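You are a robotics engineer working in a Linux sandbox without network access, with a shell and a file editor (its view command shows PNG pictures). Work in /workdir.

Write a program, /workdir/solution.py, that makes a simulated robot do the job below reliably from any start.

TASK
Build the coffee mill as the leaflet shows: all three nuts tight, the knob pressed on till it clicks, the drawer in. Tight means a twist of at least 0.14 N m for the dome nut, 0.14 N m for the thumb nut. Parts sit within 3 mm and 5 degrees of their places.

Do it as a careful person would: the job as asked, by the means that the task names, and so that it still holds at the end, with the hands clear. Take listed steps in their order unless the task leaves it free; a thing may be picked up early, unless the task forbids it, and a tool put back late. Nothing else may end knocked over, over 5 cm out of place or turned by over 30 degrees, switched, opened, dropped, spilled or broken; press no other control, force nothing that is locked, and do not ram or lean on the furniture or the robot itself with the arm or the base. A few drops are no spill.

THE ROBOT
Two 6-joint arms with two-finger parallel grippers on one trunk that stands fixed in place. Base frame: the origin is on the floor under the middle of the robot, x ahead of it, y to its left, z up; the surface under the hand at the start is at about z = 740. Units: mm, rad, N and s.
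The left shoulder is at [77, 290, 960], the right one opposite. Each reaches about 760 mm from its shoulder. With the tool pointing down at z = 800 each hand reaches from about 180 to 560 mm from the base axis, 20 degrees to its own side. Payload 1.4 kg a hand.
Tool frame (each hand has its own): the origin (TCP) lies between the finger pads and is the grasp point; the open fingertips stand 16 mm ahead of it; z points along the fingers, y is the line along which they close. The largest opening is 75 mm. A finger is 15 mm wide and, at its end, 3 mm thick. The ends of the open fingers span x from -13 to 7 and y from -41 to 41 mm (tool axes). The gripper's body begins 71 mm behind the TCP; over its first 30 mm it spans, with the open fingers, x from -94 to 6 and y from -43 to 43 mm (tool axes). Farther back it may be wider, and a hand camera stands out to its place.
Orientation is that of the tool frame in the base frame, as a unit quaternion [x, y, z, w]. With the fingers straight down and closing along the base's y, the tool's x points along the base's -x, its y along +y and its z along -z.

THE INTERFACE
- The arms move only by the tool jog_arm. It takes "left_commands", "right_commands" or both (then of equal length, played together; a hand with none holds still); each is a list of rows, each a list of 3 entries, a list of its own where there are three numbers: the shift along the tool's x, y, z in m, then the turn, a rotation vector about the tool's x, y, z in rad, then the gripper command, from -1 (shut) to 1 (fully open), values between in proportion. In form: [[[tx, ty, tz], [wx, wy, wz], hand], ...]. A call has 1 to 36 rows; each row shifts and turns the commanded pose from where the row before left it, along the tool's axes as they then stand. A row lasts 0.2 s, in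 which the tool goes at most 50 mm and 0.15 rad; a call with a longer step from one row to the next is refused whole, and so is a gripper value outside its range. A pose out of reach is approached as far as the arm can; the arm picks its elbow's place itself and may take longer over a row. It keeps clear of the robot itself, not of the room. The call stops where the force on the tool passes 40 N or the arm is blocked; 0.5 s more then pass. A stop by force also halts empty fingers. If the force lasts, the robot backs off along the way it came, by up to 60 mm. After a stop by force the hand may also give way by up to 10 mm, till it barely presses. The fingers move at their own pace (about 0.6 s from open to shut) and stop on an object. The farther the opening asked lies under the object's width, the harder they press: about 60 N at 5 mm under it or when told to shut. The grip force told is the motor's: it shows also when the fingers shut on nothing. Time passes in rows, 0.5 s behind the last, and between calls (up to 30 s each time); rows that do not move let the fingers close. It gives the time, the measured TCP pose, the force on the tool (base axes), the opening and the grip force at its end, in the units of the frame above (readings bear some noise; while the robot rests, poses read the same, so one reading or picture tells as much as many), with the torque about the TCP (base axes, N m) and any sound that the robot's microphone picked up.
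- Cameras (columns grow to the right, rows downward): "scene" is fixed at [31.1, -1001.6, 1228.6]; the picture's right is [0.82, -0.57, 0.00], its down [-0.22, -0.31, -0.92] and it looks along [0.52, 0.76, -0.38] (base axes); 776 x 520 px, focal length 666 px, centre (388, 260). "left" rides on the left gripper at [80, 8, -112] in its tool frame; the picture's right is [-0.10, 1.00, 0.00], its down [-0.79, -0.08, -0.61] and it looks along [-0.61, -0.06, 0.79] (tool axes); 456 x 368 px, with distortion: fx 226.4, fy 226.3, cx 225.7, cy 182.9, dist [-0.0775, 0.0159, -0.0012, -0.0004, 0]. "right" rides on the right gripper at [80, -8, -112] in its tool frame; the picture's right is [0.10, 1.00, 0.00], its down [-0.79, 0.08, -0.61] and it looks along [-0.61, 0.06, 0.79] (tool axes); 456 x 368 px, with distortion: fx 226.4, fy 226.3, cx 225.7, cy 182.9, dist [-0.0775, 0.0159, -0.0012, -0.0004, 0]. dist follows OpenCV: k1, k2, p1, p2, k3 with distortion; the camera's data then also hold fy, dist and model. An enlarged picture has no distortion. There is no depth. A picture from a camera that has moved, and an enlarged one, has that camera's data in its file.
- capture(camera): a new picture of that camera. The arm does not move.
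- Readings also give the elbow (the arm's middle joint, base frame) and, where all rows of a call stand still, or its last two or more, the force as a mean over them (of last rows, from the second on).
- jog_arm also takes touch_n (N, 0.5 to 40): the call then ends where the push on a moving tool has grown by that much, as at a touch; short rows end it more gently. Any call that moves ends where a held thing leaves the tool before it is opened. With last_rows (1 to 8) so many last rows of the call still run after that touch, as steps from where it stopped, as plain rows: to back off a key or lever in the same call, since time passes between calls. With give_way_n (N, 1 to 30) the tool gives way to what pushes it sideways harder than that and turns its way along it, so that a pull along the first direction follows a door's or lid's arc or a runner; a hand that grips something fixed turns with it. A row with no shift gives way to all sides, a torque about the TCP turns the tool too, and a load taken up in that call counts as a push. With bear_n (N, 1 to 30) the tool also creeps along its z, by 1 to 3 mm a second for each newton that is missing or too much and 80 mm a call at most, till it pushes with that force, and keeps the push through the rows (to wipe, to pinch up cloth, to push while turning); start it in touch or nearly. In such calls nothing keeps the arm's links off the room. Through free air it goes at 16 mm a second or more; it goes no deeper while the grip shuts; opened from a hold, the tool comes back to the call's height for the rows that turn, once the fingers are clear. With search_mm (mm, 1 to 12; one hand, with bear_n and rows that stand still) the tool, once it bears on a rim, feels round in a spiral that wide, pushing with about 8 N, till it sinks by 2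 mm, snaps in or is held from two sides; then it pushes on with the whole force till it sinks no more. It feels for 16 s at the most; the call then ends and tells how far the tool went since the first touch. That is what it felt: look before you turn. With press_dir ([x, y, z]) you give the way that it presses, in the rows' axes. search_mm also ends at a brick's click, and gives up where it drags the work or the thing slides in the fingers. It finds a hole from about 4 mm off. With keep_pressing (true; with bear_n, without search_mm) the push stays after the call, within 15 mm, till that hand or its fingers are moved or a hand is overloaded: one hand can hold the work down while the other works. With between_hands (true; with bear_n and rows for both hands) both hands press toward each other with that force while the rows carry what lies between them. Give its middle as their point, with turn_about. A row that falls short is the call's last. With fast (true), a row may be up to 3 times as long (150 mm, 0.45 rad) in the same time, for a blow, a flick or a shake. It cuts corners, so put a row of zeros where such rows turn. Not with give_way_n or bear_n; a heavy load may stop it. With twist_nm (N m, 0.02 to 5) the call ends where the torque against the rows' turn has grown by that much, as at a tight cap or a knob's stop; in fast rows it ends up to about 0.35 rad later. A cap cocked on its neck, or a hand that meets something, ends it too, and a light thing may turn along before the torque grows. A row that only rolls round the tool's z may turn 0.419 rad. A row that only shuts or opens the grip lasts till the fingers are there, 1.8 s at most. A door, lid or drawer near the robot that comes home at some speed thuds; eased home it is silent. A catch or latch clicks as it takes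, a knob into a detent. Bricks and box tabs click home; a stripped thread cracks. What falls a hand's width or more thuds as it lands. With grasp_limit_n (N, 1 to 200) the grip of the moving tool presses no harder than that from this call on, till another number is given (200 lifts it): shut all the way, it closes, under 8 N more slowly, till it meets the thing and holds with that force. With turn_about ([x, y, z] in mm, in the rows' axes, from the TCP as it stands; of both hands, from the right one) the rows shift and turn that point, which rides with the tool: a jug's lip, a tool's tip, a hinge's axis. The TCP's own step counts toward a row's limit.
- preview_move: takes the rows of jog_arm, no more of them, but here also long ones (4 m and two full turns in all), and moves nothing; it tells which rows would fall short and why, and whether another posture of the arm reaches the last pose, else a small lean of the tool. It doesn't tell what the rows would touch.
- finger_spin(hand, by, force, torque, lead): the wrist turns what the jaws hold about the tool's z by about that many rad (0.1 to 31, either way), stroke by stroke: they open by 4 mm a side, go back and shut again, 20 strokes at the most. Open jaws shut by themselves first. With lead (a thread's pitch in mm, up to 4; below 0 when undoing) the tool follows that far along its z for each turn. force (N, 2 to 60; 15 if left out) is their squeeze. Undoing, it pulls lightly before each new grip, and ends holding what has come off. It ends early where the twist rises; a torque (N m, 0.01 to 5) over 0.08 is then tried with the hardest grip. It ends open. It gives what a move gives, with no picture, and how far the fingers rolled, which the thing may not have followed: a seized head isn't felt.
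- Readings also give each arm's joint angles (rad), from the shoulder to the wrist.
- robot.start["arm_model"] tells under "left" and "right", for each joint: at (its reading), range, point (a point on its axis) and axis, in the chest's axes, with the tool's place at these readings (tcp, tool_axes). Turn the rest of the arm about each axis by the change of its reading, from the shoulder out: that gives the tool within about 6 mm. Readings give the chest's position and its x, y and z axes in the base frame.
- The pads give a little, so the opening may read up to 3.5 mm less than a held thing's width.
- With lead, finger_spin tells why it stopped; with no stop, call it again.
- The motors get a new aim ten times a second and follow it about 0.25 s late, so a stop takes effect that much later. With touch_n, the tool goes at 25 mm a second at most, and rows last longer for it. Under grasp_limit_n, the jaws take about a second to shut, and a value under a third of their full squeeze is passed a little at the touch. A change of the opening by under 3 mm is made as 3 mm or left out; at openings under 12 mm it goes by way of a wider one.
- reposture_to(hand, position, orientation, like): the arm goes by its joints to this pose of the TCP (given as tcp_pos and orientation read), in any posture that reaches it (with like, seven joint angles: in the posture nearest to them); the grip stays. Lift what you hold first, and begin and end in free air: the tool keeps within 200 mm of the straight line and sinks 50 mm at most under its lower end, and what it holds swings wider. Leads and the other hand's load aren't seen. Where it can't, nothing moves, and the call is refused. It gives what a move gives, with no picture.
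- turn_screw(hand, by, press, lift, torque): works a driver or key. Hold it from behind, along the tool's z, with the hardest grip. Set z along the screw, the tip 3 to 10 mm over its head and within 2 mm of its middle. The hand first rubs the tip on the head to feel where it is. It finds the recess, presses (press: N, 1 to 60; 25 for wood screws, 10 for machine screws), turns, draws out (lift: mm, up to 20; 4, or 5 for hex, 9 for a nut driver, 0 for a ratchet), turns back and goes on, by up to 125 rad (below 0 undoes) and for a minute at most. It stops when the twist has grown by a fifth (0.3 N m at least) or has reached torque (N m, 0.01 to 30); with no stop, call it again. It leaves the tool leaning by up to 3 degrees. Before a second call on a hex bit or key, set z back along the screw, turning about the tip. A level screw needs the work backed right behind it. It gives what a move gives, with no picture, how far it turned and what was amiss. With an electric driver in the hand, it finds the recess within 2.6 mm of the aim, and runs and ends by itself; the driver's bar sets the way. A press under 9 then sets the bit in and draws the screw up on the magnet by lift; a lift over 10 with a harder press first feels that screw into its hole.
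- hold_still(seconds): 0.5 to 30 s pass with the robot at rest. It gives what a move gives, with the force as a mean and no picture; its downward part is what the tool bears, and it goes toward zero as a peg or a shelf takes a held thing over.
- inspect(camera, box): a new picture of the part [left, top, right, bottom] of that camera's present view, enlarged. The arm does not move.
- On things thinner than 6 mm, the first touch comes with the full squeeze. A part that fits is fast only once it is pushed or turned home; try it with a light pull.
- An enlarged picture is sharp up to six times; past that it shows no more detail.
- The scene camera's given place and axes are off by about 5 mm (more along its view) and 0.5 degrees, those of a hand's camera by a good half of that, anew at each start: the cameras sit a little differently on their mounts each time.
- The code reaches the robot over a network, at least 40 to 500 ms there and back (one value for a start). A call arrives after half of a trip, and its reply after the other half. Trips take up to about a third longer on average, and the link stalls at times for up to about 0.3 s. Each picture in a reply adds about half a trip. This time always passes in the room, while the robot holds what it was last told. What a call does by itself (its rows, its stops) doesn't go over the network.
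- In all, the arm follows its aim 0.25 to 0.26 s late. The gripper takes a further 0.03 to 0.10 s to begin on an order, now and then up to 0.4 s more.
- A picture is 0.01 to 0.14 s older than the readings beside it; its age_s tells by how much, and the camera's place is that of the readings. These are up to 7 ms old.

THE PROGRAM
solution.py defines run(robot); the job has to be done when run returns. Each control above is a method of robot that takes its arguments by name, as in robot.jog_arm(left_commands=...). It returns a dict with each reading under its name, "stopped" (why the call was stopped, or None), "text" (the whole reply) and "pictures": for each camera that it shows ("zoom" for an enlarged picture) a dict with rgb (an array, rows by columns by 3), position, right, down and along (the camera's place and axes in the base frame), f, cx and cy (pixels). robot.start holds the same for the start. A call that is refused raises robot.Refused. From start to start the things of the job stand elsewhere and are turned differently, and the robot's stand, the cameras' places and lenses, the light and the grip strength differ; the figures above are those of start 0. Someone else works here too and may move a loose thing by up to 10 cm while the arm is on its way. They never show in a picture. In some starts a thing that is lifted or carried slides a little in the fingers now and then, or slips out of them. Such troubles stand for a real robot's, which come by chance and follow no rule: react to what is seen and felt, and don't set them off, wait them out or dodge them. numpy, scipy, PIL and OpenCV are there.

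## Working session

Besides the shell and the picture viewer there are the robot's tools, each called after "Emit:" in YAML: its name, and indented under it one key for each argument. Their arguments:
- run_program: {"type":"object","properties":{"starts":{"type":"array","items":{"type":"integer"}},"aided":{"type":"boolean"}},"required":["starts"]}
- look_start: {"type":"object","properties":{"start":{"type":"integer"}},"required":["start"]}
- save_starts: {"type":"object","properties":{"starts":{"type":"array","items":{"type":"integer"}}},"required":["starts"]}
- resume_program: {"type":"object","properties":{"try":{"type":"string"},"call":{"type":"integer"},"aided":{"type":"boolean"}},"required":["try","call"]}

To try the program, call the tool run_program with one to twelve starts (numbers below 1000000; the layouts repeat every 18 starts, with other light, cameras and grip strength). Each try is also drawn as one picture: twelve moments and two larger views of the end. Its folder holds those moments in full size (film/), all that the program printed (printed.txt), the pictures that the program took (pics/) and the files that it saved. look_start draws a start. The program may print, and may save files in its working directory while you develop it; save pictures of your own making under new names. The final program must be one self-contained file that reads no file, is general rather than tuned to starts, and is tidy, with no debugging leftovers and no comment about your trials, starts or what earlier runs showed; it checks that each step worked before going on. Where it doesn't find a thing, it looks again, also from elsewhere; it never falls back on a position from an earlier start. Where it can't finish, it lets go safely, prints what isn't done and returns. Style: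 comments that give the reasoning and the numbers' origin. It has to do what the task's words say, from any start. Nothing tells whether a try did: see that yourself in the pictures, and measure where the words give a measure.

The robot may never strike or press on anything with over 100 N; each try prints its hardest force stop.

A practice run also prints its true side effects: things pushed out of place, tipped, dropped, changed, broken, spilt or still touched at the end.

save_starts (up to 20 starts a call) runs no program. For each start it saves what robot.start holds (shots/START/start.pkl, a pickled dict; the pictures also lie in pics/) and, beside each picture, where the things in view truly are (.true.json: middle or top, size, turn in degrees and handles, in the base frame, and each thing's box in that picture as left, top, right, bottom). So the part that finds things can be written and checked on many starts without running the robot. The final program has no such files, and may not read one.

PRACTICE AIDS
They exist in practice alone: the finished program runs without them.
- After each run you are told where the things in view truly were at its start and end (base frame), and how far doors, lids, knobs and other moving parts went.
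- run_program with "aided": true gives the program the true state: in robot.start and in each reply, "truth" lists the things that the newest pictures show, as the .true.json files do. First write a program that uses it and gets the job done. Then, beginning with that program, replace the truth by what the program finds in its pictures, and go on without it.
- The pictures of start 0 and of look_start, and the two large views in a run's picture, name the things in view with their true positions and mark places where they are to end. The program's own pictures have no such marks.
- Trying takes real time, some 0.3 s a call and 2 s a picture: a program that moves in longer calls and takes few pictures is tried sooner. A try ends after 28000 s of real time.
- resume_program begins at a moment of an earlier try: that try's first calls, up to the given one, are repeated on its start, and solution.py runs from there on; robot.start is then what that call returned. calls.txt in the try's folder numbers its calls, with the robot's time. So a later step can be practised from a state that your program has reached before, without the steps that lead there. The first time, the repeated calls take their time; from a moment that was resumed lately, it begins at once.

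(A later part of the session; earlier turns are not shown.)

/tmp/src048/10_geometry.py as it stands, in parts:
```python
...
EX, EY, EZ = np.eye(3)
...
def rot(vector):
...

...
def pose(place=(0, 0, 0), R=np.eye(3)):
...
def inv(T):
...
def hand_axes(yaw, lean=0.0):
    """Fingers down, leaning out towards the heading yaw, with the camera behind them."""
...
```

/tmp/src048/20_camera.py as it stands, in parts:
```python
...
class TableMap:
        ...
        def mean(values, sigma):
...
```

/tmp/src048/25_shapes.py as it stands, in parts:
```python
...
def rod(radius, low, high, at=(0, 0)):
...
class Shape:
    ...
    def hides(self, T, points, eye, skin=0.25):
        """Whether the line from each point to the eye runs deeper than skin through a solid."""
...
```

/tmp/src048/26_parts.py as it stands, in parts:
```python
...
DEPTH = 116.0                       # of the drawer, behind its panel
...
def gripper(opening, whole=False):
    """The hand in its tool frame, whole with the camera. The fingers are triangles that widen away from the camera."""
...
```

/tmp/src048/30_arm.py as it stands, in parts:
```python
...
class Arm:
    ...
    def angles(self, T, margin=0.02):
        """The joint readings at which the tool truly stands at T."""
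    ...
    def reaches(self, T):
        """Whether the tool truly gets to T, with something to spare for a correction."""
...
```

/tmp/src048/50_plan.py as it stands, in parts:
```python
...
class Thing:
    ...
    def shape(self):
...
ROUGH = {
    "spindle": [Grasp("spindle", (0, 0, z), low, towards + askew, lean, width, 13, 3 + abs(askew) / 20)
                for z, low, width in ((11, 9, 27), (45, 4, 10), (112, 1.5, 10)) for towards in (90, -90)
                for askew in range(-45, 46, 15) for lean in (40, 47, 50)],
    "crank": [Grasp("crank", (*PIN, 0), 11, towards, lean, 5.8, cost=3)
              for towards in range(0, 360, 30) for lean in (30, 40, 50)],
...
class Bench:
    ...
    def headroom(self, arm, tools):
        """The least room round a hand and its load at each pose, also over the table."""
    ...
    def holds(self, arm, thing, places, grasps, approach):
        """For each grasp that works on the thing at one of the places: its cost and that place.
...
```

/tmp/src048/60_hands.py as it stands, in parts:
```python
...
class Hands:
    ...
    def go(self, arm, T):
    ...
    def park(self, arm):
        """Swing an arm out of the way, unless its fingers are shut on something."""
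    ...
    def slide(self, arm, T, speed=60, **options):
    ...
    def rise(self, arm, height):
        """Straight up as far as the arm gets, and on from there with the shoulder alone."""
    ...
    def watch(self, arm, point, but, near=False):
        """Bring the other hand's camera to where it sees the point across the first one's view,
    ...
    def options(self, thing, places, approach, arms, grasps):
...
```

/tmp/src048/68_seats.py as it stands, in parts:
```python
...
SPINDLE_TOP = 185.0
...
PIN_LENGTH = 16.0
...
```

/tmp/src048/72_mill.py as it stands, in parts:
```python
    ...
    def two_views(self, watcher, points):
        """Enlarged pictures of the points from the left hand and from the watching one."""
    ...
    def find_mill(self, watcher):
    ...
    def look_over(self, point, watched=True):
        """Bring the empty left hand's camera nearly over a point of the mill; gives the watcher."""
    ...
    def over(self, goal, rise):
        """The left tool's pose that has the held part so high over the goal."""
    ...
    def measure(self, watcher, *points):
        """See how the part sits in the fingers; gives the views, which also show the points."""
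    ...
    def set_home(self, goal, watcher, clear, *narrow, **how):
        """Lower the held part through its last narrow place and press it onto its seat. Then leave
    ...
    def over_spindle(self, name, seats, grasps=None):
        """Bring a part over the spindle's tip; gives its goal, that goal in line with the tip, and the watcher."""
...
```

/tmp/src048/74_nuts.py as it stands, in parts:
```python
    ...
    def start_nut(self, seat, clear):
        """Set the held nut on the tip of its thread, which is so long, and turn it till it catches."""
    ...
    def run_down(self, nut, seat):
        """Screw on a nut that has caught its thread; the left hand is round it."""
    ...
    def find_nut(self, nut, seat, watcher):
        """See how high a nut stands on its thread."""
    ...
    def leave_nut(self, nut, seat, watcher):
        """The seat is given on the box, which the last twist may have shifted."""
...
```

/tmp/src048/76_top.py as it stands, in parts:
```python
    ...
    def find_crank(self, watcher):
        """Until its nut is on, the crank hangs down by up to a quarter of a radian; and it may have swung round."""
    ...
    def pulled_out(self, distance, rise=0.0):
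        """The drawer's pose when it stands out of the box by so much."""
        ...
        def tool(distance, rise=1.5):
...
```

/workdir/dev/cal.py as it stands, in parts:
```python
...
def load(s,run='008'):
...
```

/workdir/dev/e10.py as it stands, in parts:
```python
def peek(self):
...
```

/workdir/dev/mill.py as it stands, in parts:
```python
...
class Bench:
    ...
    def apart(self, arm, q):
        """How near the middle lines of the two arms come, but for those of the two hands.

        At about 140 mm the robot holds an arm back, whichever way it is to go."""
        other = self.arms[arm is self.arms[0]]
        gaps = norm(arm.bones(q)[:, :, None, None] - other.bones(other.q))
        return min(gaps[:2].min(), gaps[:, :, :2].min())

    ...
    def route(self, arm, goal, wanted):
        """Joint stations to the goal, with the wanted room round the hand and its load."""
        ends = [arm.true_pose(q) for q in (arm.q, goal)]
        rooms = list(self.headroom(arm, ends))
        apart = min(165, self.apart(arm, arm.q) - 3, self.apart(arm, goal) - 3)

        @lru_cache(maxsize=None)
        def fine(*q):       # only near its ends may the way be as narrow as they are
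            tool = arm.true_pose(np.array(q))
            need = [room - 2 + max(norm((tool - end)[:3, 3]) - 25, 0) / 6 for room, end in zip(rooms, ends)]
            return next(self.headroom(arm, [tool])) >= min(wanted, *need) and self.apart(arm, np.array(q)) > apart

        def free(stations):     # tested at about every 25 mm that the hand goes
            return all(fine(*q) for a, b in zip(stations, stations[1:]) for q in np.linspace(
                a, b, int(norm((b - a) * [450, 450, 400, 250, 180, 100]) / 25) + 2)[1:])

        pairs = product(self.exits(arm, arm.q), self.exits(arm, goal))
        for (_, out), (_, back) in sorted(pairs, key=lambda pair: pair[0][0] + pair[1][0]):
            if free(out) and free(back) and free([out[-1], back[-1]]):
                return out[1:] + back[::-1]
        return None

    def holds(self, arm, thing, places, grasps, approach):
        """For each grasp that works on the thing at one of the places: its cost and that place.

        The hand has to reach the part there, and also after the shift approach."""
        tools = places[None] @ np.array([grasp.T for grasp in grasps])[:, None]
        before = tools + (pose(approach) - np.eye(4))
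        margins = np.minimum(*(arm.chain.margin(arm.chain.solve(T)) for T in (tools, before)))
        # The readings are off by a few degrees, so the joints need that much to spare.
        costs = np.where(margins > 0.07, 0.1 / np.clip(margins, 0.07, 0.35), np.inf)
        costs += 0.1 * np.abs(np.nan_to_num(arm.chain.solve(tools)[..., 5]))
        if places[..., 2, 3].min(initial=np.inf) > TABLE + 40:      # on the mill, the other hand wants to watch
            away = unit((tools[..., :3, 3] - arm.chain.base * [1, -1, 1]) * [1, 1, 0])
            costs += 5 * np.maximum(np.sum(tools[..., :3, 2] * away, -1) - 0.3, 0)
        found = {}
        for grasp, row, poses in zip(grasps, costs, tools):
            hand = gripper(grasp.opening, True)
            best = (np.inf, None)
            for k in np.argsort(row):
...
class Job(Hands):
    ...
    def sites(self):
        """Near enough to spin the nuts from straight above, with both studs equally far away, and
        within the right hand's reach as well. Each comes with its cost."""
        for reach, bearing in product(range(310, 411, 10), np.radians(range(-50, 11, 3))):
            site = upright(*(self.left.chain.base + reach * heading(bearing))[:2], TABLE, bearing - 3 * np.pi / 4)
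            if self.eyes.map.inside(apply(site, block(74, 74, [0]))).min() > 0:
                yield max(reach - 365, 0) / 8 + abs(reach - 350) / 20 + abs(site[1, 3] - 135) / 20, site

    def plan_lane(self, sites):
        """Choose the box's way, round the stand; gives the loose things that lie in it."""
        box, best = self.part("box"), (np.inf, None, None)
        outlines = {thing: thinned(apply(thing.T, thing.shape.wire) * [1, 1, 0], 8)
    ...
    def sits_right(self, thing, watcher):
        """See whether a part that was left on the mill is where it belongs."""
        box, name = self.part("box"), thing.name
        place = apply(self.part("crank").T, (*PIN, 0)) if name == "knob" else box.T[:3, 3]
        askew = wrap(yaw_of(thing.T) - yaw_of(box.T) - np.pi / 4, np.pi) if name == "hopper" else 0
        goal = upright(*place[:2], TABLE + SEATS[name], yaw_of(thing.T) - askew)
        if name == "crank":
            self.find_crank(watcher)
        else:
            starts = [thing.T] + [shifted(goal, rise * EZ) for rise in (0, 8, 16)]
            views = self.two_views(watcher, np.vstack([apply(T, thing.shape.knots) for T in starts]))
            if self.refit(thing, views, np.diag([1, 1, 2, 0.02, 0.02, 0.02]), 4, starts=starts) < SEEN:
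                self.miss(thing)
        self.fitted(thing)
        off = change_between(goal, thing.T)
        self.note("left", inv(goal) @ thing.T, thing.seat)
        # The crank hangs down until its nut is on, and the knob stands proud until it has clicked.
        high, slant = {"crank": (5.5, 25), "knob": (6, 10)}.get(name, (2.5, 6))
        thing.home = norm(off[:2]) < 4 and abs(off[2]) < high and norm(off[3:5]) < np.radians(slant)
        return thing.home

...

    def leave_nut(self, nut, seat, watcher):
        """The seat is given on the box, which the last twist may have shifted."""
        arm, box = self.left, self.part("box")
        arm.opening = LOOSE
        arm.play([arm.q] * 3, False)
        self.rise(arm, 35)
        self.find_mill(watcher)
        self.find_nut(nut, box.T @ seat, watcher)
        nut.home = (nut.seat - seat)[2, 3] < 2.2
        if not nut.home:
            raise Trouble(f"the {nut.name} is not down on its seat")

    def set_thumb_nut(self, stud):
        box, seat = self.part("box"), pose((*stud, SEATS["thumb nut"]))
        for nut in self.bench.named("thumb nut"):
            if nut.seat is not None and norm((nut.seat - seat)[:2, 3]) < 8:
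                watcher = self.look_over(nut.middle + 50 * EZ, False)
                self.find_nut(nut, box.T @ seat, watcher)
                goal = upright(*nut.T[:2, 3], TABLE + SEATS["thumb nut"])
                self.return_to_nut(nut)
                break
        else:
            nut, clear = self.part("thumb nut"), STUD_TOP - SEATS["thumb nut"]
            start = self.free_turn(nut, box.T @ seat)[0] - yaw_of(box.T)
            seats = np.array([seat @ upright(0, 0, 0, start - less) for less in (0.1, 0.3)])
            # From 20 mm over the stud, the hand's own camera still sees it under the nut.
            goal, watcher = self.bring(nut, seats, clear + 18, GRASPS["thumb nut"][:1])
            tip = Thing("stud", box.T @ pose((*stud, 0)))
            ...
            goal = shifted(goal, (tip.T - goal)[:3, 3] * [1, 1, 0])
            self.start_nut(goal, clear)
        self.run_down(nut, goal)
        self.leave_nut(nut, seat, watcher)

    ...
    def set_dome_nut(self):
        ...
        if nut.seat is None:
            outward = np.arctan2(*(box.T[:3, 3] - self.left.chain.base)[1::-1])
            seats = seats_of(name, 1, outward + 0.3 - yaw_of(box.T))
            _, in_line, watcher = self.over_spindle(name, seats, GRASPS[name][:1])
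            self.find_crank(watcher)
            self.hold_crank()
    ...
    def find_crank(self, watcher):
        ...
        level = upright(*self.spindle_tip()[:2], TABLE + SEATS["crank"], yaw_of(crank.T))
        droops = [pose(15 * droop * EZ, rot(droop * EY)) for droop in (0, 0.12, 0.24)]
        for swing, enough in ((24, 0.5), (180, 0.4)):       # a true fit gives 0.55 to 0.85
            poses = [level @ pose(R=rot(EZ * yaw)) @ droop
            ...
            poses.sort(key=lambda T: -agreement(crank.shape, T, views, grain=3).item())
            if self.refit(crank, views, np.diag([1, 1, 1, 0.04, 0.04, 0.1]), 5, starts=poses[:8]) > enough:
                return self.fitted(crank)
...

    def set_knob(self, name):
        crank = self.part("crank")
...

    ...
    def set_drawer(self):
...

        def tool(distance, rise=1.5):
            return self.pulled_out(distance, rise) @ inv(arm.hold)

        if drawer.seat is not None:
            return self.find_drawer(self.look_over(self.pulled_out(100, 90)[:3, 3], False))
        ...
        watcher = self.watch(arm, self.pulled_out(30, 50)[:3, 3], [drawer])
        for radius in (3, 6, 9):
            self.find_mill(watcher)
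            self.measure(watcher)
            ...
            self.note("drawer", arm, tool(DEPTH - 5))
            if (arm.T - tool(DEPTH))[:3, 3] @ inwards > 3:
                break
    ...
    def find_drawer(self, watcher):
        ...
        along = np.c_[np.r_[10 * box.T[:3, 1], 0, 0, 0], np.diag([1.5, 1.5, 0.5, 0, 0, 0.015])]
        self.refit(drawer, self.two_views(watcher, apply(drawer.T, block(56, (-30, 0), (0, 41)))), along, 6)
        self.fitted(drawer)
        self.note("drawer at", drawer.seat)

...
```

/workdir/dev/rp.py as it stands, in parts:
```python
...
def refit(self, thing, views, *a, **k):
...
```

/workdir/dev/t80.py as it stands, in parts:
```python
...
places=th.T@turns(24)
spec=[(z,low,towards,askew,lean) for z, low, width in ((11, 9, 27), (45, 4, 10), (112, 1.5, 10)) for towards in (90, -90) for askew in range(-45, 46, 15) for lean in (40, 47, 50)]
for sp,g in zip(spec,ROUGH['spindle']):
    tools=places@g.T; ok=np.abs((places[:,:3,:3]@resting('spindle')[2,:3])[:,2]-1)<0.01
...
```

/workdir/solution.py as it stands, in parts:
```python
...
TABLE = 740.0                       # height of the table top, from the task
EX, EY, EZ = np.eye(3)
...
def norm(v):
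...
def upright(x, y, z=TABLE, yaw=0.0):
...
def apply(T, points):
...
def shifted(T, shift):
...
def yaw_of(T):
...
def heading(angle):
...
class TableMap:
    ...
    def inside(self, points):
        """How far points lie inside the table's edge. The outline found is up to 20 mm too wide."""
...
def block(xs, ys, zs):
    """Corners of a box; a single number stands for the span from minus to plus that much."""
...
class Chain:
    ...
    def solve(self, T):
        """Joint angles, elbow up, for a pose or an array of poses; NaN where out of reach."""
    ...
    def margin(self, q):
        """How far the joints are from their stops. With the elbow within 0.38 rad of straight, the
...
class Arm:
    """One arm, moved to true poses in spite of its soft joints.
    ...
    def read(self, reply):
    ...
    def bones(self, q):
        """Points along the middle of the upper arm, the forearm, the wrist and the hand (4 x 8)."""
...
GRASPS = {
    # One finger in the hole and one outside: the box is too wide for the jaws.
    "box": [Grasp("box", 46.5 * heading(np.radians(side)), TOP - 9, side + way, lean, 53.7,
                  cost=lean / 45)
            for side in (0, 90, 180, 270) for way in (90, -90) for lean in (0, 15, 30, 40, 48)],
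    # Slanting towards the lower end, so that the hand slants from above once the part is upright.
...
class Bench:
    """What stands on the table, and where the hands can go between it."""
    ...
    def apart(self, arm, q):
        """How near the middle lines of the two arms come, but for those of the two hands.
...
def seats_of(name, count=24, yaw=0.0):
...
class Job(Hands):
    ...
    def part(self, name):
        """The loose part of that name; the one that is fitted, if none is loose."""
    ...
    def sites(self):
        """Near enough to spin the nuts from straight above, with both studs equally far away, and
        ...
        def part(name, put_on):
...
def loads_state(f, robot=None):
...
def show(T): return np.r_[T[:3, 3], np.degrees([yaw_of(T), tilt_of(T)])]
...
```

```bash
cd /workdir && export OMP_NUM_THREADS=1 OPENBLAS_NUM_THREADS=1; cat > dev/t81.py <<'E'
import sys,glob,pickle,re; sys.path.insert(0,'/workdir')
from solution import *
from itertools import groupby
for d in sorted(glob.glob('/workdir/runs/04[78]_*')):
    log=pickle.load(open(d+'/log.pkl','rb')); start=pickle.load(open(d+'/start.pkl','rb'))
    class R: pass
    r=R(); r.start=start; arms=[Arm(r,s) for s in ('left','right')]; b=Bench(arms)
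    hits=[(n,re.findall(r'\(row \d+: ([^)]*)\)',rep['text'])[:1],k,rep) for n,name,k,rep in log if 'out of reach' in rep['text']]
    for key,run in groupby(hits,lambda h:(h[0]//60,str(h[1]))):
        run=list(run); n,why,k,rep=run[0]
        for a in arms: a.read(rep)
        g=norm(arms[0].bones(arms[0].q)[:,:,None,None]-arms[1].bones(arms[1].q)).min((1,3))
        print(d[-11:],n,len(run),why,[x for x in k if 'comm' in x],'gaps',g.min().round(),np.unravel_index(g.argmin(),g.shape),round(b.apart(arms[0],arms[0].q)))
E
python dev/t81.py | sed 's/np.int64//g' | cut -c1-200; grep -n 'checkpoint\|plan thumb\|range' runs/048_start95/out.txt | sed -n 4,14p | cut -c1-150
```

```text
047_start84 522 1 ['the arm would meet the other arm; short by 1.0 mm and 0.087 rad'] ['left_commands'] gaps 172.0 ((1), (3)) 172
047_start84 523 1 ['the arm would meet the other arm; short by 3.0 mm and 0.0 rad'] ['left_commands'] gaps 172.0 ((1), (3)) 172
047_start89 488 1 ['the arm would meet the other arm; short by 2.0 mm and 0.07 rad'] ['left_commands'] gaps 170.0 ((1), (3)) 170
047_start89 489 1 ['the arm would meet the other arm; short by 3.0 mm and 0.0 rad'] ['left_commands'] gaps 170.0 ((1), (3)) 170
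047_start89 496 1 ['the arm would meet the other arm; short by 0.0 mm and 0.07 rad'] ['left_commands'] gaps 169.0 ((1), (3)) 169
047_start89 498 2 ['the arm would meet the other arm; short by 1.0 mm and 0.07 rad'] ['left_commands'] gaps 166.0 ((1), (3)) 166
047_start89 506 1 ['the arm would meet the other arm; short by 3.0 mm and 0.0 rad'] ['left_commands'] gaps 167.0 ((1), (3)) 167
047_start89 507 1 ['the arm would meet the other arm; short by 9.0 mm and 0.122 rad'] ['left_commands'] gaps 167.0 ((1), (3)) 167
047_start89 516 1 ['the arm would meet the other arm; short by 1.0 mm and 0.07 rad'] ['left_commands'] gaps 168.0 ((1), (3)) 168
047_start89 517 1 ['the arm would meet the other arm; short by 4.0 mm and 0.105 rad'] ['left_commands'] gaps 167.0 ((1), (3)) 167
047_start89 519 1 ['the arm would meet the other arm; short by 8.0 mm and 0.035 rad'] ['left_commands'] gaps 168.0 ((1), (3)) 168
047_start89 526 1 ['the arm would meet the other arm; short by 1.0 mm and 0.07 rad'] ['left_commands'] gaps 168.0 ((1), (3)) 168
047_start89 527 1 ['the arm would meet the other arm; short by 4.0 mm and 0.105 rad'] ['left_commands'] gaps 168.0 ((1), (3)) 168
047_start89 529 1 ['the arm would meet the other arm; short by 8.0 mm and 0.052 rad'] ['left_commands'] gaps 166.0 ((1), (3)) 166
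047_start89 542 1 ['the arm would meet the other arm; short by 5.0 mm and 0.07 rad'] ['left_commands'] gaps 167.0 ((1), (3)) 167
047_start89 546 1 ['the arm would meet the other arm; short by 1.0 mm and 0.07 rad'] ['left_commands'] gaps 168.0 ((1), (3)) 168
047_start89 547 1 ['the arm would meet the other arm; short by 4.0 mm and 0.105 rad'] ['left_commands'] gaps 168.0 ((1), (3)) 168
047_start89 549 1 ['the arm would meet the other arm; short by 7.0 mm and 0.035 rad'] ['left_commands'] gaps 168.0 ((1), (3)) 168
047_start89 559 1 ['the arm would meet the other arm; short by 1.0 mm and 0.07 rad'] ['left_commands'] gaps 167.0 ((1), (3)) 167
047_start89 560 1 ['the arm would meet the other arm; short by 4.0 mm and 0.105 rad'] ['left_commands'] gaps 167.0 ((1), (3)) 167
047_start89 562 1 ['the arm would meet the other arm; short by 8.0 mm and 0.052 rad'] ['left_commands'] gaps 167.0 ((1), (3)) 167
047_start89 572 1 ['the arm would meet the other arm; short by 2.0 mm and 0.07 rad'] ['left_commands'] gaps 167.0 ((1), (3)) 167
047_start89 573 1 ['the arm would meet the other arm; short by 3.0 mm and 0.105 rad'] ['left_commands'] gaps 167.0 ((1), (3)) 167
047_start89 575 1 ['the arm would meet the other arm; short by 8.0 mm and 0.052 rad'] ['left_commands'] gaps 167.0 ((1), (3)) 167
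047_start89 586 1 ['the arm would meet the other arm; short by 1.0 mm and 0.07 rad'] ['left_commands'] gaps 167.0 ((1), (3)) 167
047_start89 587 1 ['the arm would meet the other arm; short by 3.0 mm and 0.105 rad'] ['left_commands'] gaps 167.0 ((1), (3)) 167
047_start89 589 1 ['the arm would meet the other arm; short by 11.0 mm and 0.052 rad'] ['left_commands'] gaps 167.0 ((1), (3)) 167
047_start89 593 1 ['the arm would meet the other arm; short by 0.0 mm and 0.052 rad'] ['left_commands'] gaps 168.0 ((1), (3)) 168
047_start89 594 1 ['the arm would meet the other arm; short by 3.0 mm and 0.105 rad'] ['left_commands'] gaps 167.0 ((1), (3)) 167
047_start89 595 1 ['the arm would meet the other arm; short by 2.0 mm and 0.07 rad'] ['left_commands'] gaps 167.0 ((1), (3)) 167
047_start89 597 1 ['the arm would meet the other arm; short by 8.0 mm and 0.07 rad'] ['left_commands'] gaps 167.0 ((1), (3)) 167
047_start89 602 1 ['the arm would meet the other arm; short by 2.0 mm and 0.07 rad'] ['left_commands'] gaps 167.0 ((1), (3)) 167
047_start89 603 1 ['the arm would meet the other arm; short by 5.0 mm and 0.105 rad'] ['left_commands'] gaps 167.0 ((1), (3)) 167
047_start89 605 1 ['the arm would meet the other arm; short by 7.0 mm and 0.052 rad'] ['left_commands'] gaps 167.0 ((1), (3)) 167
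047_start89 614 1 ['the arm would meet the other arm; short by 0.0 mm and 0.07 rad'] ['left_commands'] gaps 168.0 ((1), (3)) 168
047_start89 615 1 ['the arm would meet the other arm; short by 4.0 mm and 0.087 rad'] ['left_commands'] gaps 167.0 ((1), (3)) 167
047_start89 616 1 ['the arm would meet the other arm; short by 2.0 mm and 0.07 rad'] ['left_commands'] gaps 167.0 ((1), (3)) 167
047_start89 618 1 ['the arm would meet the other arm; short by 8.0 mm and 0.052 rad'] ['left_commands'] gaps 166.0 ((1), (3)) 166
047_start89 629 1 ['the arm would meet the other arm; short by 1.0 mm and 0.07 rad'] ['left_commands'] gaps 168.0 ((1), (3)) 168
047_start89 630 1 ['the arm would meet the other arm; short by 4.0 mm and 0.105 rad'] ['left_commands'] gaps 167.0 ((1), (3)) 167
047_start89 632 1 ['the arm would meet the other arm; short by 9.0 mm and 0.035 rad'] ['left_commands'] gaps 167.0 ((1), (3)) 167
047_start89 636 1 ['the arm would meet the other arm; short by 1.0 mm and 0.07 rad'] ['left_commands'] gaps 167.0 ((1), (3)) 167
047_start89 637 1 ['the arm would meet the other arm; short by 7.0 mm and 0.105 rad'] ['left_commands'] gaps 167.0 ((1), (3)) 167
047_start89 639 1 ['the arm would meet the other arm; short by 7.0 mm and 0.052 rad'] ['left_commands'] gaps 167.0 ((1), (3)) 167
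048_start93 545 1 ['the arm would meet the other arm; short by 1.0 mm and 0.105 rad'] ['left_commands'] gaps 176.0 ((1), (3)) 176
048_start93 546 1 ['the arm would meet the other arm; short by 4.0 mm and 0.0 rad'] ['left_commands'] gaps 176.0 ((1), (3)) 176
048_start93 554 1 ['the arm would meet the other arm; short by 0.0 mm and 0.122 rad'] ['left_commands'] gaps 174.0 ((1), (3)) 174
048_start93 557 1 ['the arm would meet the other arm; short by 6.0 mm and 0.017 rad'] ['left_commands'] gaps 171.0 ((1), (2)) 171
048_start93 558 1 ['the arm would meet the other arm; short by 9.0 mm and 0.14 rad'] ['left_commands'] gaps 171.0 ((1), (2)) 171
048_start93 570 1 ['the arm would meet the other arm; short by 9.0 mm and 0.07 rad'] ['left_commands'] gaps 172.0 ((1), (2)) 172
048_start93 578 1 ['the arm would meet the other arm; short by 0.0 mm and 0.07 rad'] ['left_commands'] gaps 173.0 ((1), (3)) 173
048_start93 581 1 ['the arm would meet the other arm; short by 4.0 mm and 0.035 rad'] ['left_commands'] gaps 171.0 ((1), (2)) 171
048_start93 582 1 ['the arm would meet the other arm; short by 11.0 mm and 0.105 rad'] ['left_commands'] gaps 170.0 ((1), (2)) 170
048_start93 592 1 ['the arm would meet the other arm; short by 0.0 mm and 0.07 rad'] ['left_commands'] gaps 173.0 ((1), (2)) 173
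048_start93 593 1 ['the arm would meet the other arm; short by 5.0 mm and 0.105 rad'] ['left_commands'] gaps 173.0 ((1), (2)) 173
048_start93 595 1 ['the arm would meet the other arm; short by 11.0 mm and 0.035 rad'] ['left_commands'] gaps 172.0 ((1), (2)) 172
048_start93 606 1 ['the arm would meet the other arm; short by 1.0 mm and 0.14 rad'] ['left_commands'] gaps 174.0 ((1), (3)) 174
048_start93 607 1 ['the arm would meet the other arm; short by 5.0 mm and 0.105 rad'] ['left_commands'] gaps 174.0 ((1), (3)) 174
048_start93 608 1 ['the arm would meet the other arm; short by 2.0 mm and 0.087 rad'] ['left_commands'] gaps 174.0 ((1), (3)) 174
048_start93 610 1 ['the arm would meet the other arm; short by 8.0 mm and 0.052 rad'] ['left_commands'] gaps 172.0 ((1), (3)) 172
048_start93 619 1 ['the arm would meet the other arm; short by 0.0 mm and 0.087 rad'] ['left_commands'] gaps 173.0 ((1), (3)) 173
048_start93 620 1 ['the arm would meet the other arm; short by 5.0 mm and 0.105 rad'] ['left_commands'] gaps 173.0 ((1), (3)) 173
048_start93 621 1 ['the arm would meet the other arm; short by 3.0 mm and 0.087 rad'] ['left_commands'] gaps 173.0 ((1), (3)) 173
048_start93 623 1 ['the arm would meet the other arm; short by 7.0 mm and 0.07 rad'] ['left_commands'] gaps 172.0 ((1), (3)) 172
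048_start93 633 1 ['the arm would meet the other arm; short by 0.0 mm and 0.07 rad'] ['left_commands'] gaps 174.0 ((1), (3)) 174
048_start93 634 1 ['the arm would meet the other arm; short by 7.0 mm and 0.105 rad'] ['left_commands'] gaps 174.0 ((1), (3)) 174
048_start93 635 1 ['the arm would meet the other arm; short by 3.0 mm and 0.087 rad'] ['left_commands'] gaps 173.0 ((1), (3)) 173
048_start93 637 1 ['the arm would meet the other arm; short by 12.0 mm and 0.052 rad'] ['left_commands'] gaps 171.0 ((1), (3)) 171
048_start93 647 1 ['the arm would meet the other arm; short by 1.0 mm and 0.07 rad'] ['left_commands'] gaps 172.0 ((1), (3)) 172
048_start93 648 1 ['the arm would meet the other arm; short by 4.0 mm and 0.105 rad'] ['left_commands'] gaps 172.0 ((1), (3)) 172
048_start93 650 1 ['the arm would meet the other arm; short by 9.0 mm and 0.052 rad'] ['left_commands'] gaps 170.0 ((1), (2)) 170
048_start93 661 1 ['the arm would meet the other arm; short by 0.0 mm and 0.052 rad'] ['left_commands'] gaps 174.0 ((1), (3)) 174
048_start93 662 1 ['the arm would meet the other arm; short by 4.0 mm and 0.105 rad'] ['left_commands'] gaps 173.0 ((1), (3)) 173
048_start93 663 1 ['the arm would meet the other arm; short by 3.0 mm and 0.087 rad'] ['left_commands'] gaps 173.0 ((1), (3)) 173
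048_start93 665 1 ['the arm would meet the other arm; short by 11.0 mm and 0.052 rad'] ['left_commands'] gaps 171.0 ((1), (3)) 171
048_start93 675 1 ['the arm would meet the other arm; short by 0.0 mm and 0.07 rad'] ['left_commands'] gaps 174.0 ((1), (3)) 174
048_start93 676 1 ['the arm would meet the other arm; short by 5.0 mm and 0.105 rad'] ['left_commands'] gaps 174.0 ((1), (3)) 174
048_start93 677 1 ['the arm would meet the other arm; short by 3.0 mm and 0.087 rad'] ['left_commands'] gaps 174.0 ((1), (3)) 174
048_start93 679 1 ['the arm would meet the other arm; short by 11.0 mm and 0.052 rad'] ['left_commands'] gaps 172.0 ((1), (3)) 172
048_start93 689 1 ['the arm would meet the other arm; short by 0.0 mm and 0.07 rad'] ['left_commands'] gaps 173.0 ((1), (3)) 173
048_start93 690 1 ['the arm would meet the other arm; short by 4.0 mm and 0.105 rad'] ['left_commands'] gaps 173.0 ((1), (3)) 173
048_start93 691 1 ['the arm would meet the other arm; short by 3.0 mm and 0.087 rad'] ['left_commands'] gaps 172.0 ((1), (3)) 172
048_start93 693 1 ['the arm would meet the other arm; short by 8.0 mm and 0.052 rad'] ['left_commands'] gaps 171.0 ((1), (3)) 171
048_start93 700 1 ['the arm would meet the other arm; short by 0.0 mm and 0.157 rad'] ['left_commands'] gaps 174.0 ((1), (3)) 174
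048_start93 701 1 ['the arm would meet the other arm; short by 4.0 mm and 0.105 rad'] ['left_commands'] gaps 174.0 ((1), (3)) 174
048_start93 702 1 ['the arm would meet the other arm; short by 2.0 mm and 0.087 rad'] ['left_commands'] gaps 174.0 ((1), (3)) 174
048_start93 703 1 ['the arm would meet the other arm; short by 2.0 mm and 0.122 rad'] ['left_commands'] gaps 174.0 ((1), (3)) 174
048_start93 705 1 ['the arm would meet the other arm; short by 8.0 mm and 0.14 rad'] ['left_commands'] gaps 173.0 ((1), (3)) 173
048_start93 716 1 ['the arm would meet the other arm; short by 1.0 mm and 0.105 rad'] ['left_commands'] gaps 173.0 ((1), (3)) 173
048_start93 717 1 ['the arm would meet the other arm; short by 4.0 mm and 0.105 rad'] ['left_commands'] gaps 173.0 ((1), (3)) 173
048_start93 718 1 ['the arm would meet the other arm; short by 2.0 mm and 0.087 rad'] ['left_commands'] gaps 173.0 ((1), (3)) 173
048_start93 720 1 ['the arm would meet the other arm; short by 10.0 mm and 0.07 rad'] ['left_commands'] gaps 171.0 ((1), (3)) 171
048_start93 730 1 ['the arm would meet the other arm; short by 1.0 mm and 0.122 rad'] ['left_commands'] gaps 173.0 ((1), (3)) 173
048_start93 731 1 ['the arm would meet the other arm; short by 3.0 mm and 0.105 rad'] ['left_commands'] gaps 173.0 ((1), (3)) 173
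048_start93 732 1 ['the arm would meet the other arm; short by 2.0 mm and 0.087 rad'] ['left_commands'] gaps 173.0 ((1), (3)) 173
048_start93 734 1 ['the arm would meet the other arm; short by 9.0 mm and 0.07 rad'] ['left_commands'] gaps 172.0 ((1), (3)) 172
048_start95 566 1 ['the arm would meet the other arm; short by 0.0 mm and 0.07 rad'] ['left_commands'] gaps 176.0 ((1), (3)) 176
048_start95 567 1 ['the arm would meet the other arm; short by 4.0 mm and 0.0 rad'] ['left_commands'] gaps 175.0 ((1), (3)) 175
048_start95 576 1 ['the arm would meet the other arm; short by 0.0 mm and 0.122 rad'] ['left_commands'] gaps 174.0 ((1), (3)) 174
048_start95 577 1 ['the arm would meet the other arm; short by 3.0 mm and 0.105 rad'] ['left_commands'] gaps 174.0 ((1), (3)) 174
048_start95 578 1 ['the arm would meet the other arm; short by 1.0 mm and 0.07 rad'] ['left_commands'] gaps 173.0 ((1), (3)) 173
048_start95 579 1 ['the arm would meet the other arm; short by 3.0 mm and 0.122 rad'] ['left_commands'] gaps 173.0 ((1), (3)) 173
048_start95 580 1 ['the arm would meet the other arm; short by 2.0 mm and 0.105 rad'] ['left_commands'] gaps 173.0 ((1), (3)) 173
048_start95 582 1 ['the arm would meet the other arm; short by 9.0 mm and 0.244 rad'] ['left_commands'] gaps 173.0 ((1), (3)) 173
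048_start95 592 1 ['the arm would meet the other arm; short by 1.0 mm and 0.192 rad'] ['left_commands'] gaps 174.0 ((1), (3)) 174
048_start95 593 1 ['the arm would meet the other arm; short by 2.0 mm and 0.105 rad'] ['left_commands'] gaps 174.0 ((1), (3)) 174
048_start95 594 1 ['the arm would meet the other arm; short by 2.0 mm and 0.087 rad'] ['left_commands'] gaps 174.0 ((1), (3)) 174
048_start95 595 1 ['the arm would meet the other arm; short by 4.0 mm and 0.122 rad'] ['left_commands'] gaps 174.0 ((1), (3)) 174
048_start95 596 1 ['the arm would meet the other arm; short by 3.0 mm and 0.105 rad'] ['left_commands'] gaps 174.0 ((1), (3)) 174
048_start95 598 1 ['the arm would meet the other arm; short by 12.0 mm and 0.262 rad'] ['left_commands'] gaps 174.0 ((1), (3)) 174
048_start95 607 1 ['the arm would meet the other arm; short by 1.0 mm and 0.192 rad'] ['left_commands'] gaps 175.0 ((1), (3)) 175
048_start95 608 1 ['the arm would meet the other arm; short by 3.0 mm and 0.105 rad'] ['left_commands'] gaps 174.0 ((1), (3)) 174
048_start95 609 1 ['the arm would meet the other arm; short by 2.0 mm and 0.07 rad'] ['left_commands'] gaps 174.0 ((1), (3)) 174
048_start95 610 1 ['the arm would meet the other arm; short by 3.0 mm and 0.122 rad'] ['left_commands'] gaps 174.0 ((1), (3)) 174
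048_start95 611 1 ['the arm would meet the other arm; short by 3.0 mm and 0.105 rad'] ['left_commands'] gaps 174.0 ((1), (3)) 174
048_start95 613 1 ['the arm would meet the other arm; short by 12.0 mm and 0.262 rad'] ['left_commands'] gaps 174.0 ((1), (3)) 174
048_start95 623 1 ['the arm would meet the other arm; short by 1.0 mm and 0.192 rad'] ['left_commands'] gaps 174.0 ((1), (3)) 174
048_start95 624 1 ['the arm would meet the other arm; short by 4.0 mm and 0.105 rad'] ['left_commands'] gaps 174.0 ((1), (3)) 174
048_start95 625 1 ['the arm would meet the other arm; short by 3.0 mm and 0.087 rad'] ['left_commands'] gaps 174.0 ((1), (3)) 174
048_start95 626 1 ['the arm would meet the other arm; short by 3.0 mm and 0.122 rad'] ['left_commands'] gaps 174.0 ((1), (3)) 174
048_start95 627 1 ['the arm would meet the other arm; short by 4.0 mm and 0.105 rad'] ['left_commands'] gaps 174.0 ((1), (3)) 174
048_start95 629 1 ['the arm would meet the other arm; short by 13.0 mm and 0.262 rad'] ['left_commands'] gaps 174.0 ((1), (3)) 174
048_start95 640 1 ['the arm would meet the other arm; short by 1.0 mm and 0.227 rad'] ['left_commands'] gaps 175.0 ((1), (3)) 175
048_start95 641 1 ['the arm would meet the other arm; short by 3.0 mm and 0.105 rad'] ['left_commands'] gaps 175.0 ((1), (3)) 175
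048_start95 642 1 ['the arm would meet the other arm; short by 2.0 mm and 0.087 rad'] ['left_commands'] gaps 175.0 ((1), (3)) 175
048_start95 643 1 ['the arm would meet the other arm; short by 3.0 mm and 0.122 rad'] ['left_commands'] gaps 175.0 ((1), (3)) 175
048_start95 644 1 ['the arm would meet the other arm; short by 4.0 mm and 0.105 rad'] ['left_commands'] gaps 175.0 ((1), (3)) 175
048_start95 646 1 ['the arm would meet the other arm; short by 14.0 mm and 0.244 rad'] ['left_commands'] gaps 175.0 ((1), (3)) 175
048_start95 652 1 ['the arm would meet the other arm; short by 1.0 mm and 0.157 rad'] ['left_commands'] gaps 174.0 ((1), (3)) 174
048_start95 653 1 ['the arm would meet the other arm; short by 10.0 mm and 0.105 rad'] ['left_commands'] gaps 174.0 ((1), (3)) 174
048_start95 654 1 ['the arm would meet the other arm; short by 5.0 mm and 0.087 rad'] ['left_commands'] gaps 174.0 ((1), (3)) 174
048_start95 655 1 ['the arm would meet the other arm; short by 4.0 mm and 0.122 rad'] ['left_commands'] gaps 174.0 ((1), (3)) 174
048_start95 656 1 ['the arm would meet the other arm; short by 3.0 mm and 0.105 rad'] ['left_commands'] gaps 174.0 ((1), (3)) 174
048_start95 658 1 ['the arm would meet the other arm; short by 22.0 mm and 0.262 rad'] ['left_commands'] gaps 174.0 ((1), (3)) 174
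048_start95 668 1 ['the arm would meet the other arm; short by 1.0 mm and 0.244 rad'] ['left_commands'] gaps 176.0 ((1), (3)) 176
048_start95 669 1 ['the arm would meet the other arm; short by 6.0 mm and 0.105 rad'] ['left_commands'] gaps 176.0 ((1), (3)) 176
048_start95 670 1 ['the arm would meet the other arm; short by 3.0 mm and 0.087 rad'] ['left_commands'] gaps 176.0 ((1), (3)) 176
048_start95 671 1 ['the arm would meet the other arm; short by 4.0 mm and 0.122 rad'] ['left_commands'] gaps 176.0 ((1), (3)) 176
048_start95 672 1 ['the arm would meet the other arm; short by 4.0 mm and 0.105 rad'] ['left_commands'] gaps 176.0 ((1), (3)) 176
048_start95 674 1 ['the arm would meet the other arm; short by 16.0 mm and 0.262 rad'] ['left_commands'] gaps 175.0 ((1), (3)) 175
98:== checkpoint hopper: call 366 t=587.7 cpu=102
99:[366 588s] plan thumb nut 5 1 relay (np.float64(2.02), 'right', 0, array([ 322.14, -399.6 ,  740.  ,  -15.89,    0.  ]), '->', array([330., -60., 7
105:[385 623s] plan thumb nut 10 1 direct (np.float64(1.43), 'left', 0, array([330.59, -62.29, 740.  , -60.09,   0.  ]), '->', array([340.18,  61.77, 
120:[426 688s] range [ -10.49 -160.49]
160:== checkpoint first thumb nut: call 507 t=846.5 cpu=111
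161:[507 846s] plan thumb nut 8 1 relay (np.float64(2.02), 'right', 0, array([ 417.55, -149.8 ,  740.  ,   15.61,    0.  ]), '->', array([360., -30., 
167:[527 881s] plan thumb nut 10 1 direct (np.float64(1.39), 'left', 0, array([360.55, -30.5 , 740.  , -44.73,   0.  ]), '->', array([415.98, 193.75, 
182:[569 955s] range [103.31 -46.69]
234:[739 1220s] range [103.13 -36.87]
278:== checkpoint second thumb nut: call 807 t=1345.6 cpu=141
299:== checkpoint lid: call 858 t=1405.4 cpu=147
```

```bash
cd /workdir && export OMP_NUM_THREADS=1 OPENBLAS_NUM_THREADS=1; cat > dev/t82.py <<'E'
import sys; sys.path.insert(0,'/workdir')
from solution import *
import solution as S
S.dbg=lambda *a: None
job=loads_state('/workdir/cases/048_start104_0941_job.pkl'); box=job.part('box'); L,R=job.arms
print(show(box.T), 'inside', job.eyes.map.inside(apply(box.T,block(74,74,[0]))).round())
print([(round(c,1),show(s)[[0,1]].round().tolist()) for c,s in sorted(job.sites(),key=first)[:12]])
job.bench.things=[t for t in job.stock if t is box or t.seat is not None]
for reach in (360,370,380,385,390,400):
  row=[]
  for bearing in np.radians((-35,-25,-15,-5)):
    box.T=upright(*(L.chain.base+reach*heading(bearing))[:2],TABLE,bearing-3*np.pi/4)
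    for t in job.bench.things[1:]: t.T=box.T@t.seat
    out=[]
    for off in (0.3,0.8,1.2):
        T=box.T@seats_of('dome nut',1,bearing+off-yaw_of(box.T))[0]@GRASPS['dome nut'][0].T
        out.append(min(L.chain.margin(L.chain.solve(shifted(T,h*EZ))) for h in (0,14,18)))
    q=L.chain.solve(shifted(box.T@seats_of('dome nut',1,bearing+0.3-yaw_of(box.T))[0]@GRASPS['dome nut'][0].T,14*EZ))
    row.append(np.round(out,2))
  print(reach,*row,q)
print(L.chain.low,L.chain.high)
E
python dev/t82.py
```

```text
[ 413.66  131.39  740.   -159.93    0.  ] inside [148.   8. 197.  57.]
[(np.float64(4.2), [410.0, 151.0]), (np.float64(4.5), [414.0, 192.0]), (np.float64(5.1), [417.0, 170.0]), (np.float64(5.3), [413.0, 231.0]), (np.float64(5.4), [419.0, 210.0]), (np.float64(5.4), [411.0, 129.0]), (np.float64(5.8), [419.0, 148.0]), (np.float64(6.1), [423.0, 189.0]), (np.float64(6.2), [417.0, 250.0]), (np.float64(6.3), [423.0, 229.0]), (np.float64(6.7), [427.0, 167.0]), (np.float64(7.0), [429.0, 208.0])]
360 [0.18 0.2  0.23] [0.18 0.2  0.23] [0.18 0.2  0.23] [0.18 0.2  0.23] [0.06 0.51 1.28 1.34 1.57 0.27]
370 [0.15 0.18 0.21] [0.15 0.18 0.21] [0.15 0.18 0.21] [0.15 0.18 0.21] [0.06 0.56 1.22 1.37 1.57 0.27]
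380 [0.13 0.15 0.19] [0.13 0.15 0.19] [0.13 0.15 0.19] [0.13 0.15 0.19] [0.06 0.61 1.14 1.39 1.57 0.27]
385 [0.11 0.14 0.18] [0.11 0.14 0.18] [0.11 0.14 0.18] [0.11 0.14 0.18] [0.06 0.63 1.1  1.41 1.57 0.27]
390 [0.09 0.13 0.16] [0.09 0.13 0.16] [0.09 0.13 0.16] [0.09 0.13 0.16] [0.06 0.66 1.06 1.42 1.57 0.27]
400 [0.06 0.1  0.14] [0.06 0.1  0.14] [0.06 0.1  0.14] [0.06 0.1  0.14] [0.06 0.71 0.97 1.46 1.57 0.27]
[-2.58 -1.54  0.03 -1.54  0.03 -2.06] [3.02 2.06 3.05 1.54 3.11 2.06]
```

```bash
cd /workdir && export OMP_NUM_THREADS=1 OPENBLAS_NUM_THREADS=1; grep -h 'refit drawer' runs/048_start100/out.txt runs/048_start91/out.txt | grep -E '\[(1384|1398|1460|1267|1280|1339) ' | cut -c1-140
(DUMP=drawer python dev/rp.py runs/048_start100 1400 > /tmp/rp100.txt 2>&1 &); (DUMP=crank python dev/rp.py runs/048_start95 1360 1370 > /tmp/rp95.txt 2>&1 &)
cat > /tmp/p1.py <<'E'
import sys; sys.path.insert(0,'dev'); from s import sub
# the watcher makes way for the turning arm
sub('74_nuts','''            self.start_nut(goal, clear)
        self.run_down(nut, goal)
        self.leave_nut(nut, seat, watcher)''','''            self.park(self.right)       # the turning arm swings out towards it
            self.start_nut(goal, clear)
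        self.run_down(nut, goal)
        self.leave_nut(nut, seat)''')
sub('74_nuts','''    def leave_nut(self, nut, seat, watcher):''','''    def leave_nut(self, nut, seat):''')
sub('74_nuts','''        self.rise(arm, 35)
        self.find_mill(watcher)
        self.find_nut(nut, box.T @ seat, watcher)''','''        self.rise(arm, 35)
        watcher = self.watch(arm, nut.middle, [nut])
        self.find_mill(watcher)
        self.find_nut(nut, box.T @ seat, watcher)''')
sub('74_nuts','''                watcher = self.look_over(nut.middle + 50 * EZ, False)
                self.find_nut(nut, box.T @ seat, watcher)''','''                self.find_nut(nut, box.T @ seat, self.look_over(nut.middle + 50 * EZ))''')
sub('50_plan','At about 140 mm the robot holds an arm back, whichever way it is to go.','At 140 to 175 mm the robot holds an arm back, whichever way it is to go.')
sub('50_plan','apart = min(165,','apart = min(180,')
# the site
sub('70_job','''            if self.eyes.map.inside(apply(site, block(74, 74, [0]))).min() > 0:
                yield max(reach - 365, 0) / 8 + abs(reach - 350) / 20 + abs(site[1, 3] - 135) / 20, site
''','''            if self.eyes.map.inside(apply(site, block(74, 74, [0]))).min() > 0:
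                # Over the spindle, the wrist has to bend down almost to its stop.
                top = pose(site[:3, 3] + 15 * heading(bearing) + (SPINDLE_TOP + 25) * EZ, hand_axes(bearing))
                yield (max(reach - 365, 0) / 8 + abs(reach - 350) / 20 + abs(site[1, 3] - 135) / 20
                       + 5 * (not self.left.reaches(top))), site
''')
sub('76_top','''            seats = seats_of(name, 1, outward + 0.3 - yaw_of(box.T))
            _, in_line, watcher = self.over_spindle(name, seats, GRASPS[name][:1])
''','''            # The farther the hand is turned aside, the nearer its wrist stands, and the less it has to bend.
            for aside in (0.3, 0.7, 1.1, 1.4):
                seats = seats_of(name, 1, outward + aside - yaw_of(box.T))
                if self.options(nut, box.T @ seats, 25 * EZ, [self.left], GRASPS[name][:1]):
                    break
            _, in_line, watcher = self.over_spindle(name, seats, GRASPS[name][:1])
''')
# the knob
sub('76_top','''        droops = [pose(15 * droop * EZ, rot(droop * EY)) for droop in (0, 0.12, 0.24)]
''','''        clamped = self.part("dome nut").home
        droops = [pose(15 * droop * EZ, rot(droop * EY)) for droop in ([0] if clamped else [0, 0.12, 0.24])]
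        freedom = np.diag([0.6, 0.6, 0.6, 0.012, 0.012, 0.1] if clamped else [1, 1, 1, 0.04, 0.04, 0.1])
''')
sub('76_top','np.diag([1, 1, 1, 0.04, 0.04, 0.1]), 5, starts=poses[:8])','freedom, 5, starts=poses[:8])')
sub('76_top','''    def set_knob(self, name):''','''    def peek(self, points):
        """Move the left hand aside, so that its camera sees the points past what it holds."""
        arm = self.left

        def hidden(tool):
            solids = [(gripper(round(arm.width)), tool), (arm.held.shape, tool @ arm.hold)]
            eye = apply(tool, arm.mount[:3, 3])
            return np.any([shape.hides(T, points, eye) for shape, T in solids], 0).mean()

        tools = [shifted(arm.T, aside * heading(angle))
                 for aside in (35, 55) for angle in np.radians(range(0, 360, 30))]
        tools = [T for T in tools if arm.reaches(T) and min(self.bench.headroom(arm, [T])) > 8
                 and self.bench.apart(arm, arm.angles(T)) > 180]
        self.slide(arm, min([arm.T, *tools], key=hidden), free=False)

    def set_knob(self, name):''')
sub('76_top','''        self.find_crank(watcher)
        self.measure(watcher)
        self.set_home(upright(*(crank.T @ seat)[:3, 3], yaw_of(goal)), watcher, 30, PIN_LENGTH, 6)
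''','''        # From the side alone, it can't be told how far the crank has swung.
        self.peek(apply(crank.T @ seat, np.vstack([rod(r, 0, PIN_LENGTH) for r in (3, 12)])))
        self.find_crank(watcher)
        goal = upright(*(crank.T @ seat)[:3, 3], yaw_of(goal))
        self.slide(self.left, self.over(goal, PIN_LENGTH + 15), free=False)
        self.measure(watcher)
        self.set_home(goal, watcher, 30, PIN_LENGTH, 6)
''')
# the drawer
sub('76_top','''        def tool(distance, rise=1.5):
            return self.pulled_out(distance, rise) @ inv(arm.hold)
''','''        def tool(distance, rise=1.5):
            return self.pulled_out(distance, rise) @ pose(aside) @ inv(arm.hold)

        aside = np.zeros(3)''')
sub('76_top','''        for radius in (3, 6, 9):
''','''        for radius, aside in ((3, aside), (6, (-0.9, 0, 0.5)), (6, (0.9, 0, 0.5)), (9, (0, 0, -0.6))):
''')
sub('76_top','''            if (arm.T - tool(DEPTH))[:3, 3] @ inwards > 3:''','''            if apply(arm.T - tool(DEPTH), end) @ inwards > 4.2:''')
sub('76_top','''        self.refit(drawer, self.two_views(watcher, apply(drawer.T, block(56, (-30, 0), (0, 41)))), along, 6)
''','''        views = self.two_views(watcher, apply(drawer.T, block(56, (-30, 0), (0, 41))))
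        self.refit(drawer, views, along, 6, starts=[drawer.T @ pose(way * EY) for way in (0, -4, 4, -8, 8)])
''')
# far spindle
sub('50_plan','''                for z, low, width in ((11, 9, 27), (45, 4, 10), (112, 1.5, 10)) for towards in (90, -90)
                for askew in range(-45, 46, 15) for lean in (40, 47, 50)],''','''                for z, low, width, leans in ((11, 9, 27, (40, 47, 50)), (11, 11.5, 27, (45, 48, 51)),
                                             (45, 4, 10, (40, 47)), (112, 1.5, 10, (40, 47)))
                for towards in (90, -90) for askew in range(-45, 46, 15) for lean in leans],''')
sub('50_plan','''        # The readings are off by a few degrees, so the joints need that much to spare.
        costs = np.where(margins > 0.07, 0.1 / np.clip(margins, 0.07, 0.35), np.inf)
''','''        # The readings are off by a few degrees, so the joints should have that much to spare.
        costs = np.where(margins > (0 if grasps[0] in ROUGH.get(thing.name, []) else 0.07),
                         0.1 / np.clip(margins, 0.03, 0.35), np.inf)
''')
E
python /tmp/p1.py && sh dev/b.sh e8; grep -n -A12 'def rod\|def hides' src/25_shapes.py | head -50
```

```text
[1384 2197s] refit drawer 0.53 [ 0.94 -0.58 -1.21  0.    0.   -0.05] at [ 358.    263.59  751.29 -158.33    0.  ] snap 212
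[1398 2225s] refit drawer 0.33 [-1.24  1.86 -0.18  0.    0.   -0.14] at [ 369.74  231.89  751.1  -158.64    0.  ] snap 215
[1460 2338s] refit drawer 0.48 [ 1.11 -2.51  0.15  0.    0.    0.06] at [ 372.19  226.07  751.26 -158.67    0.  ] snap 217
[1267 2138s] refit drawer 0.61 [-0.14  0.28 -0.76  0.    0.    0.18] at [ 335.49  238.79  751.74 -162.78    0.  ] snap 207
[1280 2166s] refit drawer 0.21 [ 0.92 -2.8   0.45  0.    0.    0.42] at [ 346.93  201.19  752.19 -162.22    0.  ] snap 210
[1339 2280s] refit drawer 0.28 [ 0.69 -2.73  0.49  0.    0.   -0.09] at [ 346.9   200.89  752.23 -162.7     0.  ] snap 212
17:def rod(radius, low, high, at=(0, 0)):
18-    return turned((radius, low), (radius, high), at=at)
19-
20-
21-def block(xs, ys, zs):
22-    """Corners of a box; a single number stands for the span from minus to plus that much."""
23-    spans = [span if np.ndim(span) else (-span, span) for span in (xs, ys, zs)]
24-    return np.stack(np.meshgrid(*spans), -1).reshape(-1, 3).astype(float)
25-
26-
27-def rectangle(xs, ys, zs):
28-    """The closed outline of a box that is flat along one axis, given there as [position]."""
29-    return block(xs, ys, zs)[[0, 1, 3, 2, 0]]
--
85:    def hides(self, T, points, eye, skin=0.25):
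86-        """Whether the line from each point to the eye runs deeper than skin through a solid."""
87-        near, far = self.heights(T, points) + skin, self.heights(T, eye) + skin
88-        crossing = near / np.where(near == far, 1e-6, near - far)
89-        enters = np.maximum.reduceat(np.where(near > far, crossing, 0), self.firsts, -1)
90-        leaves = np.minimum.reduceat(np.where(near <= far, crossing, 1), self.firsts, -1)
91-        return np.any(np.minimum(leaves, 1) > np.maximum(enters, 0), -1)
92-
93-    def outline(self, T, view, blockers=(), count=400):
94-        """Evenly spread points on the visible edges, and the edges' directions, in own axes."""
95-        facing = np.einsum("nsi,ni->ns", self.sides, apply(inv(T), view.eye) - self.ends[:, 0]) >= 0
96-        ends = self.ends[(facing[:, 0] != facing[:, 1]) | (self.sharp & facing[:, 0])]
97-        pixels = view.project(apply(T, ends))
```

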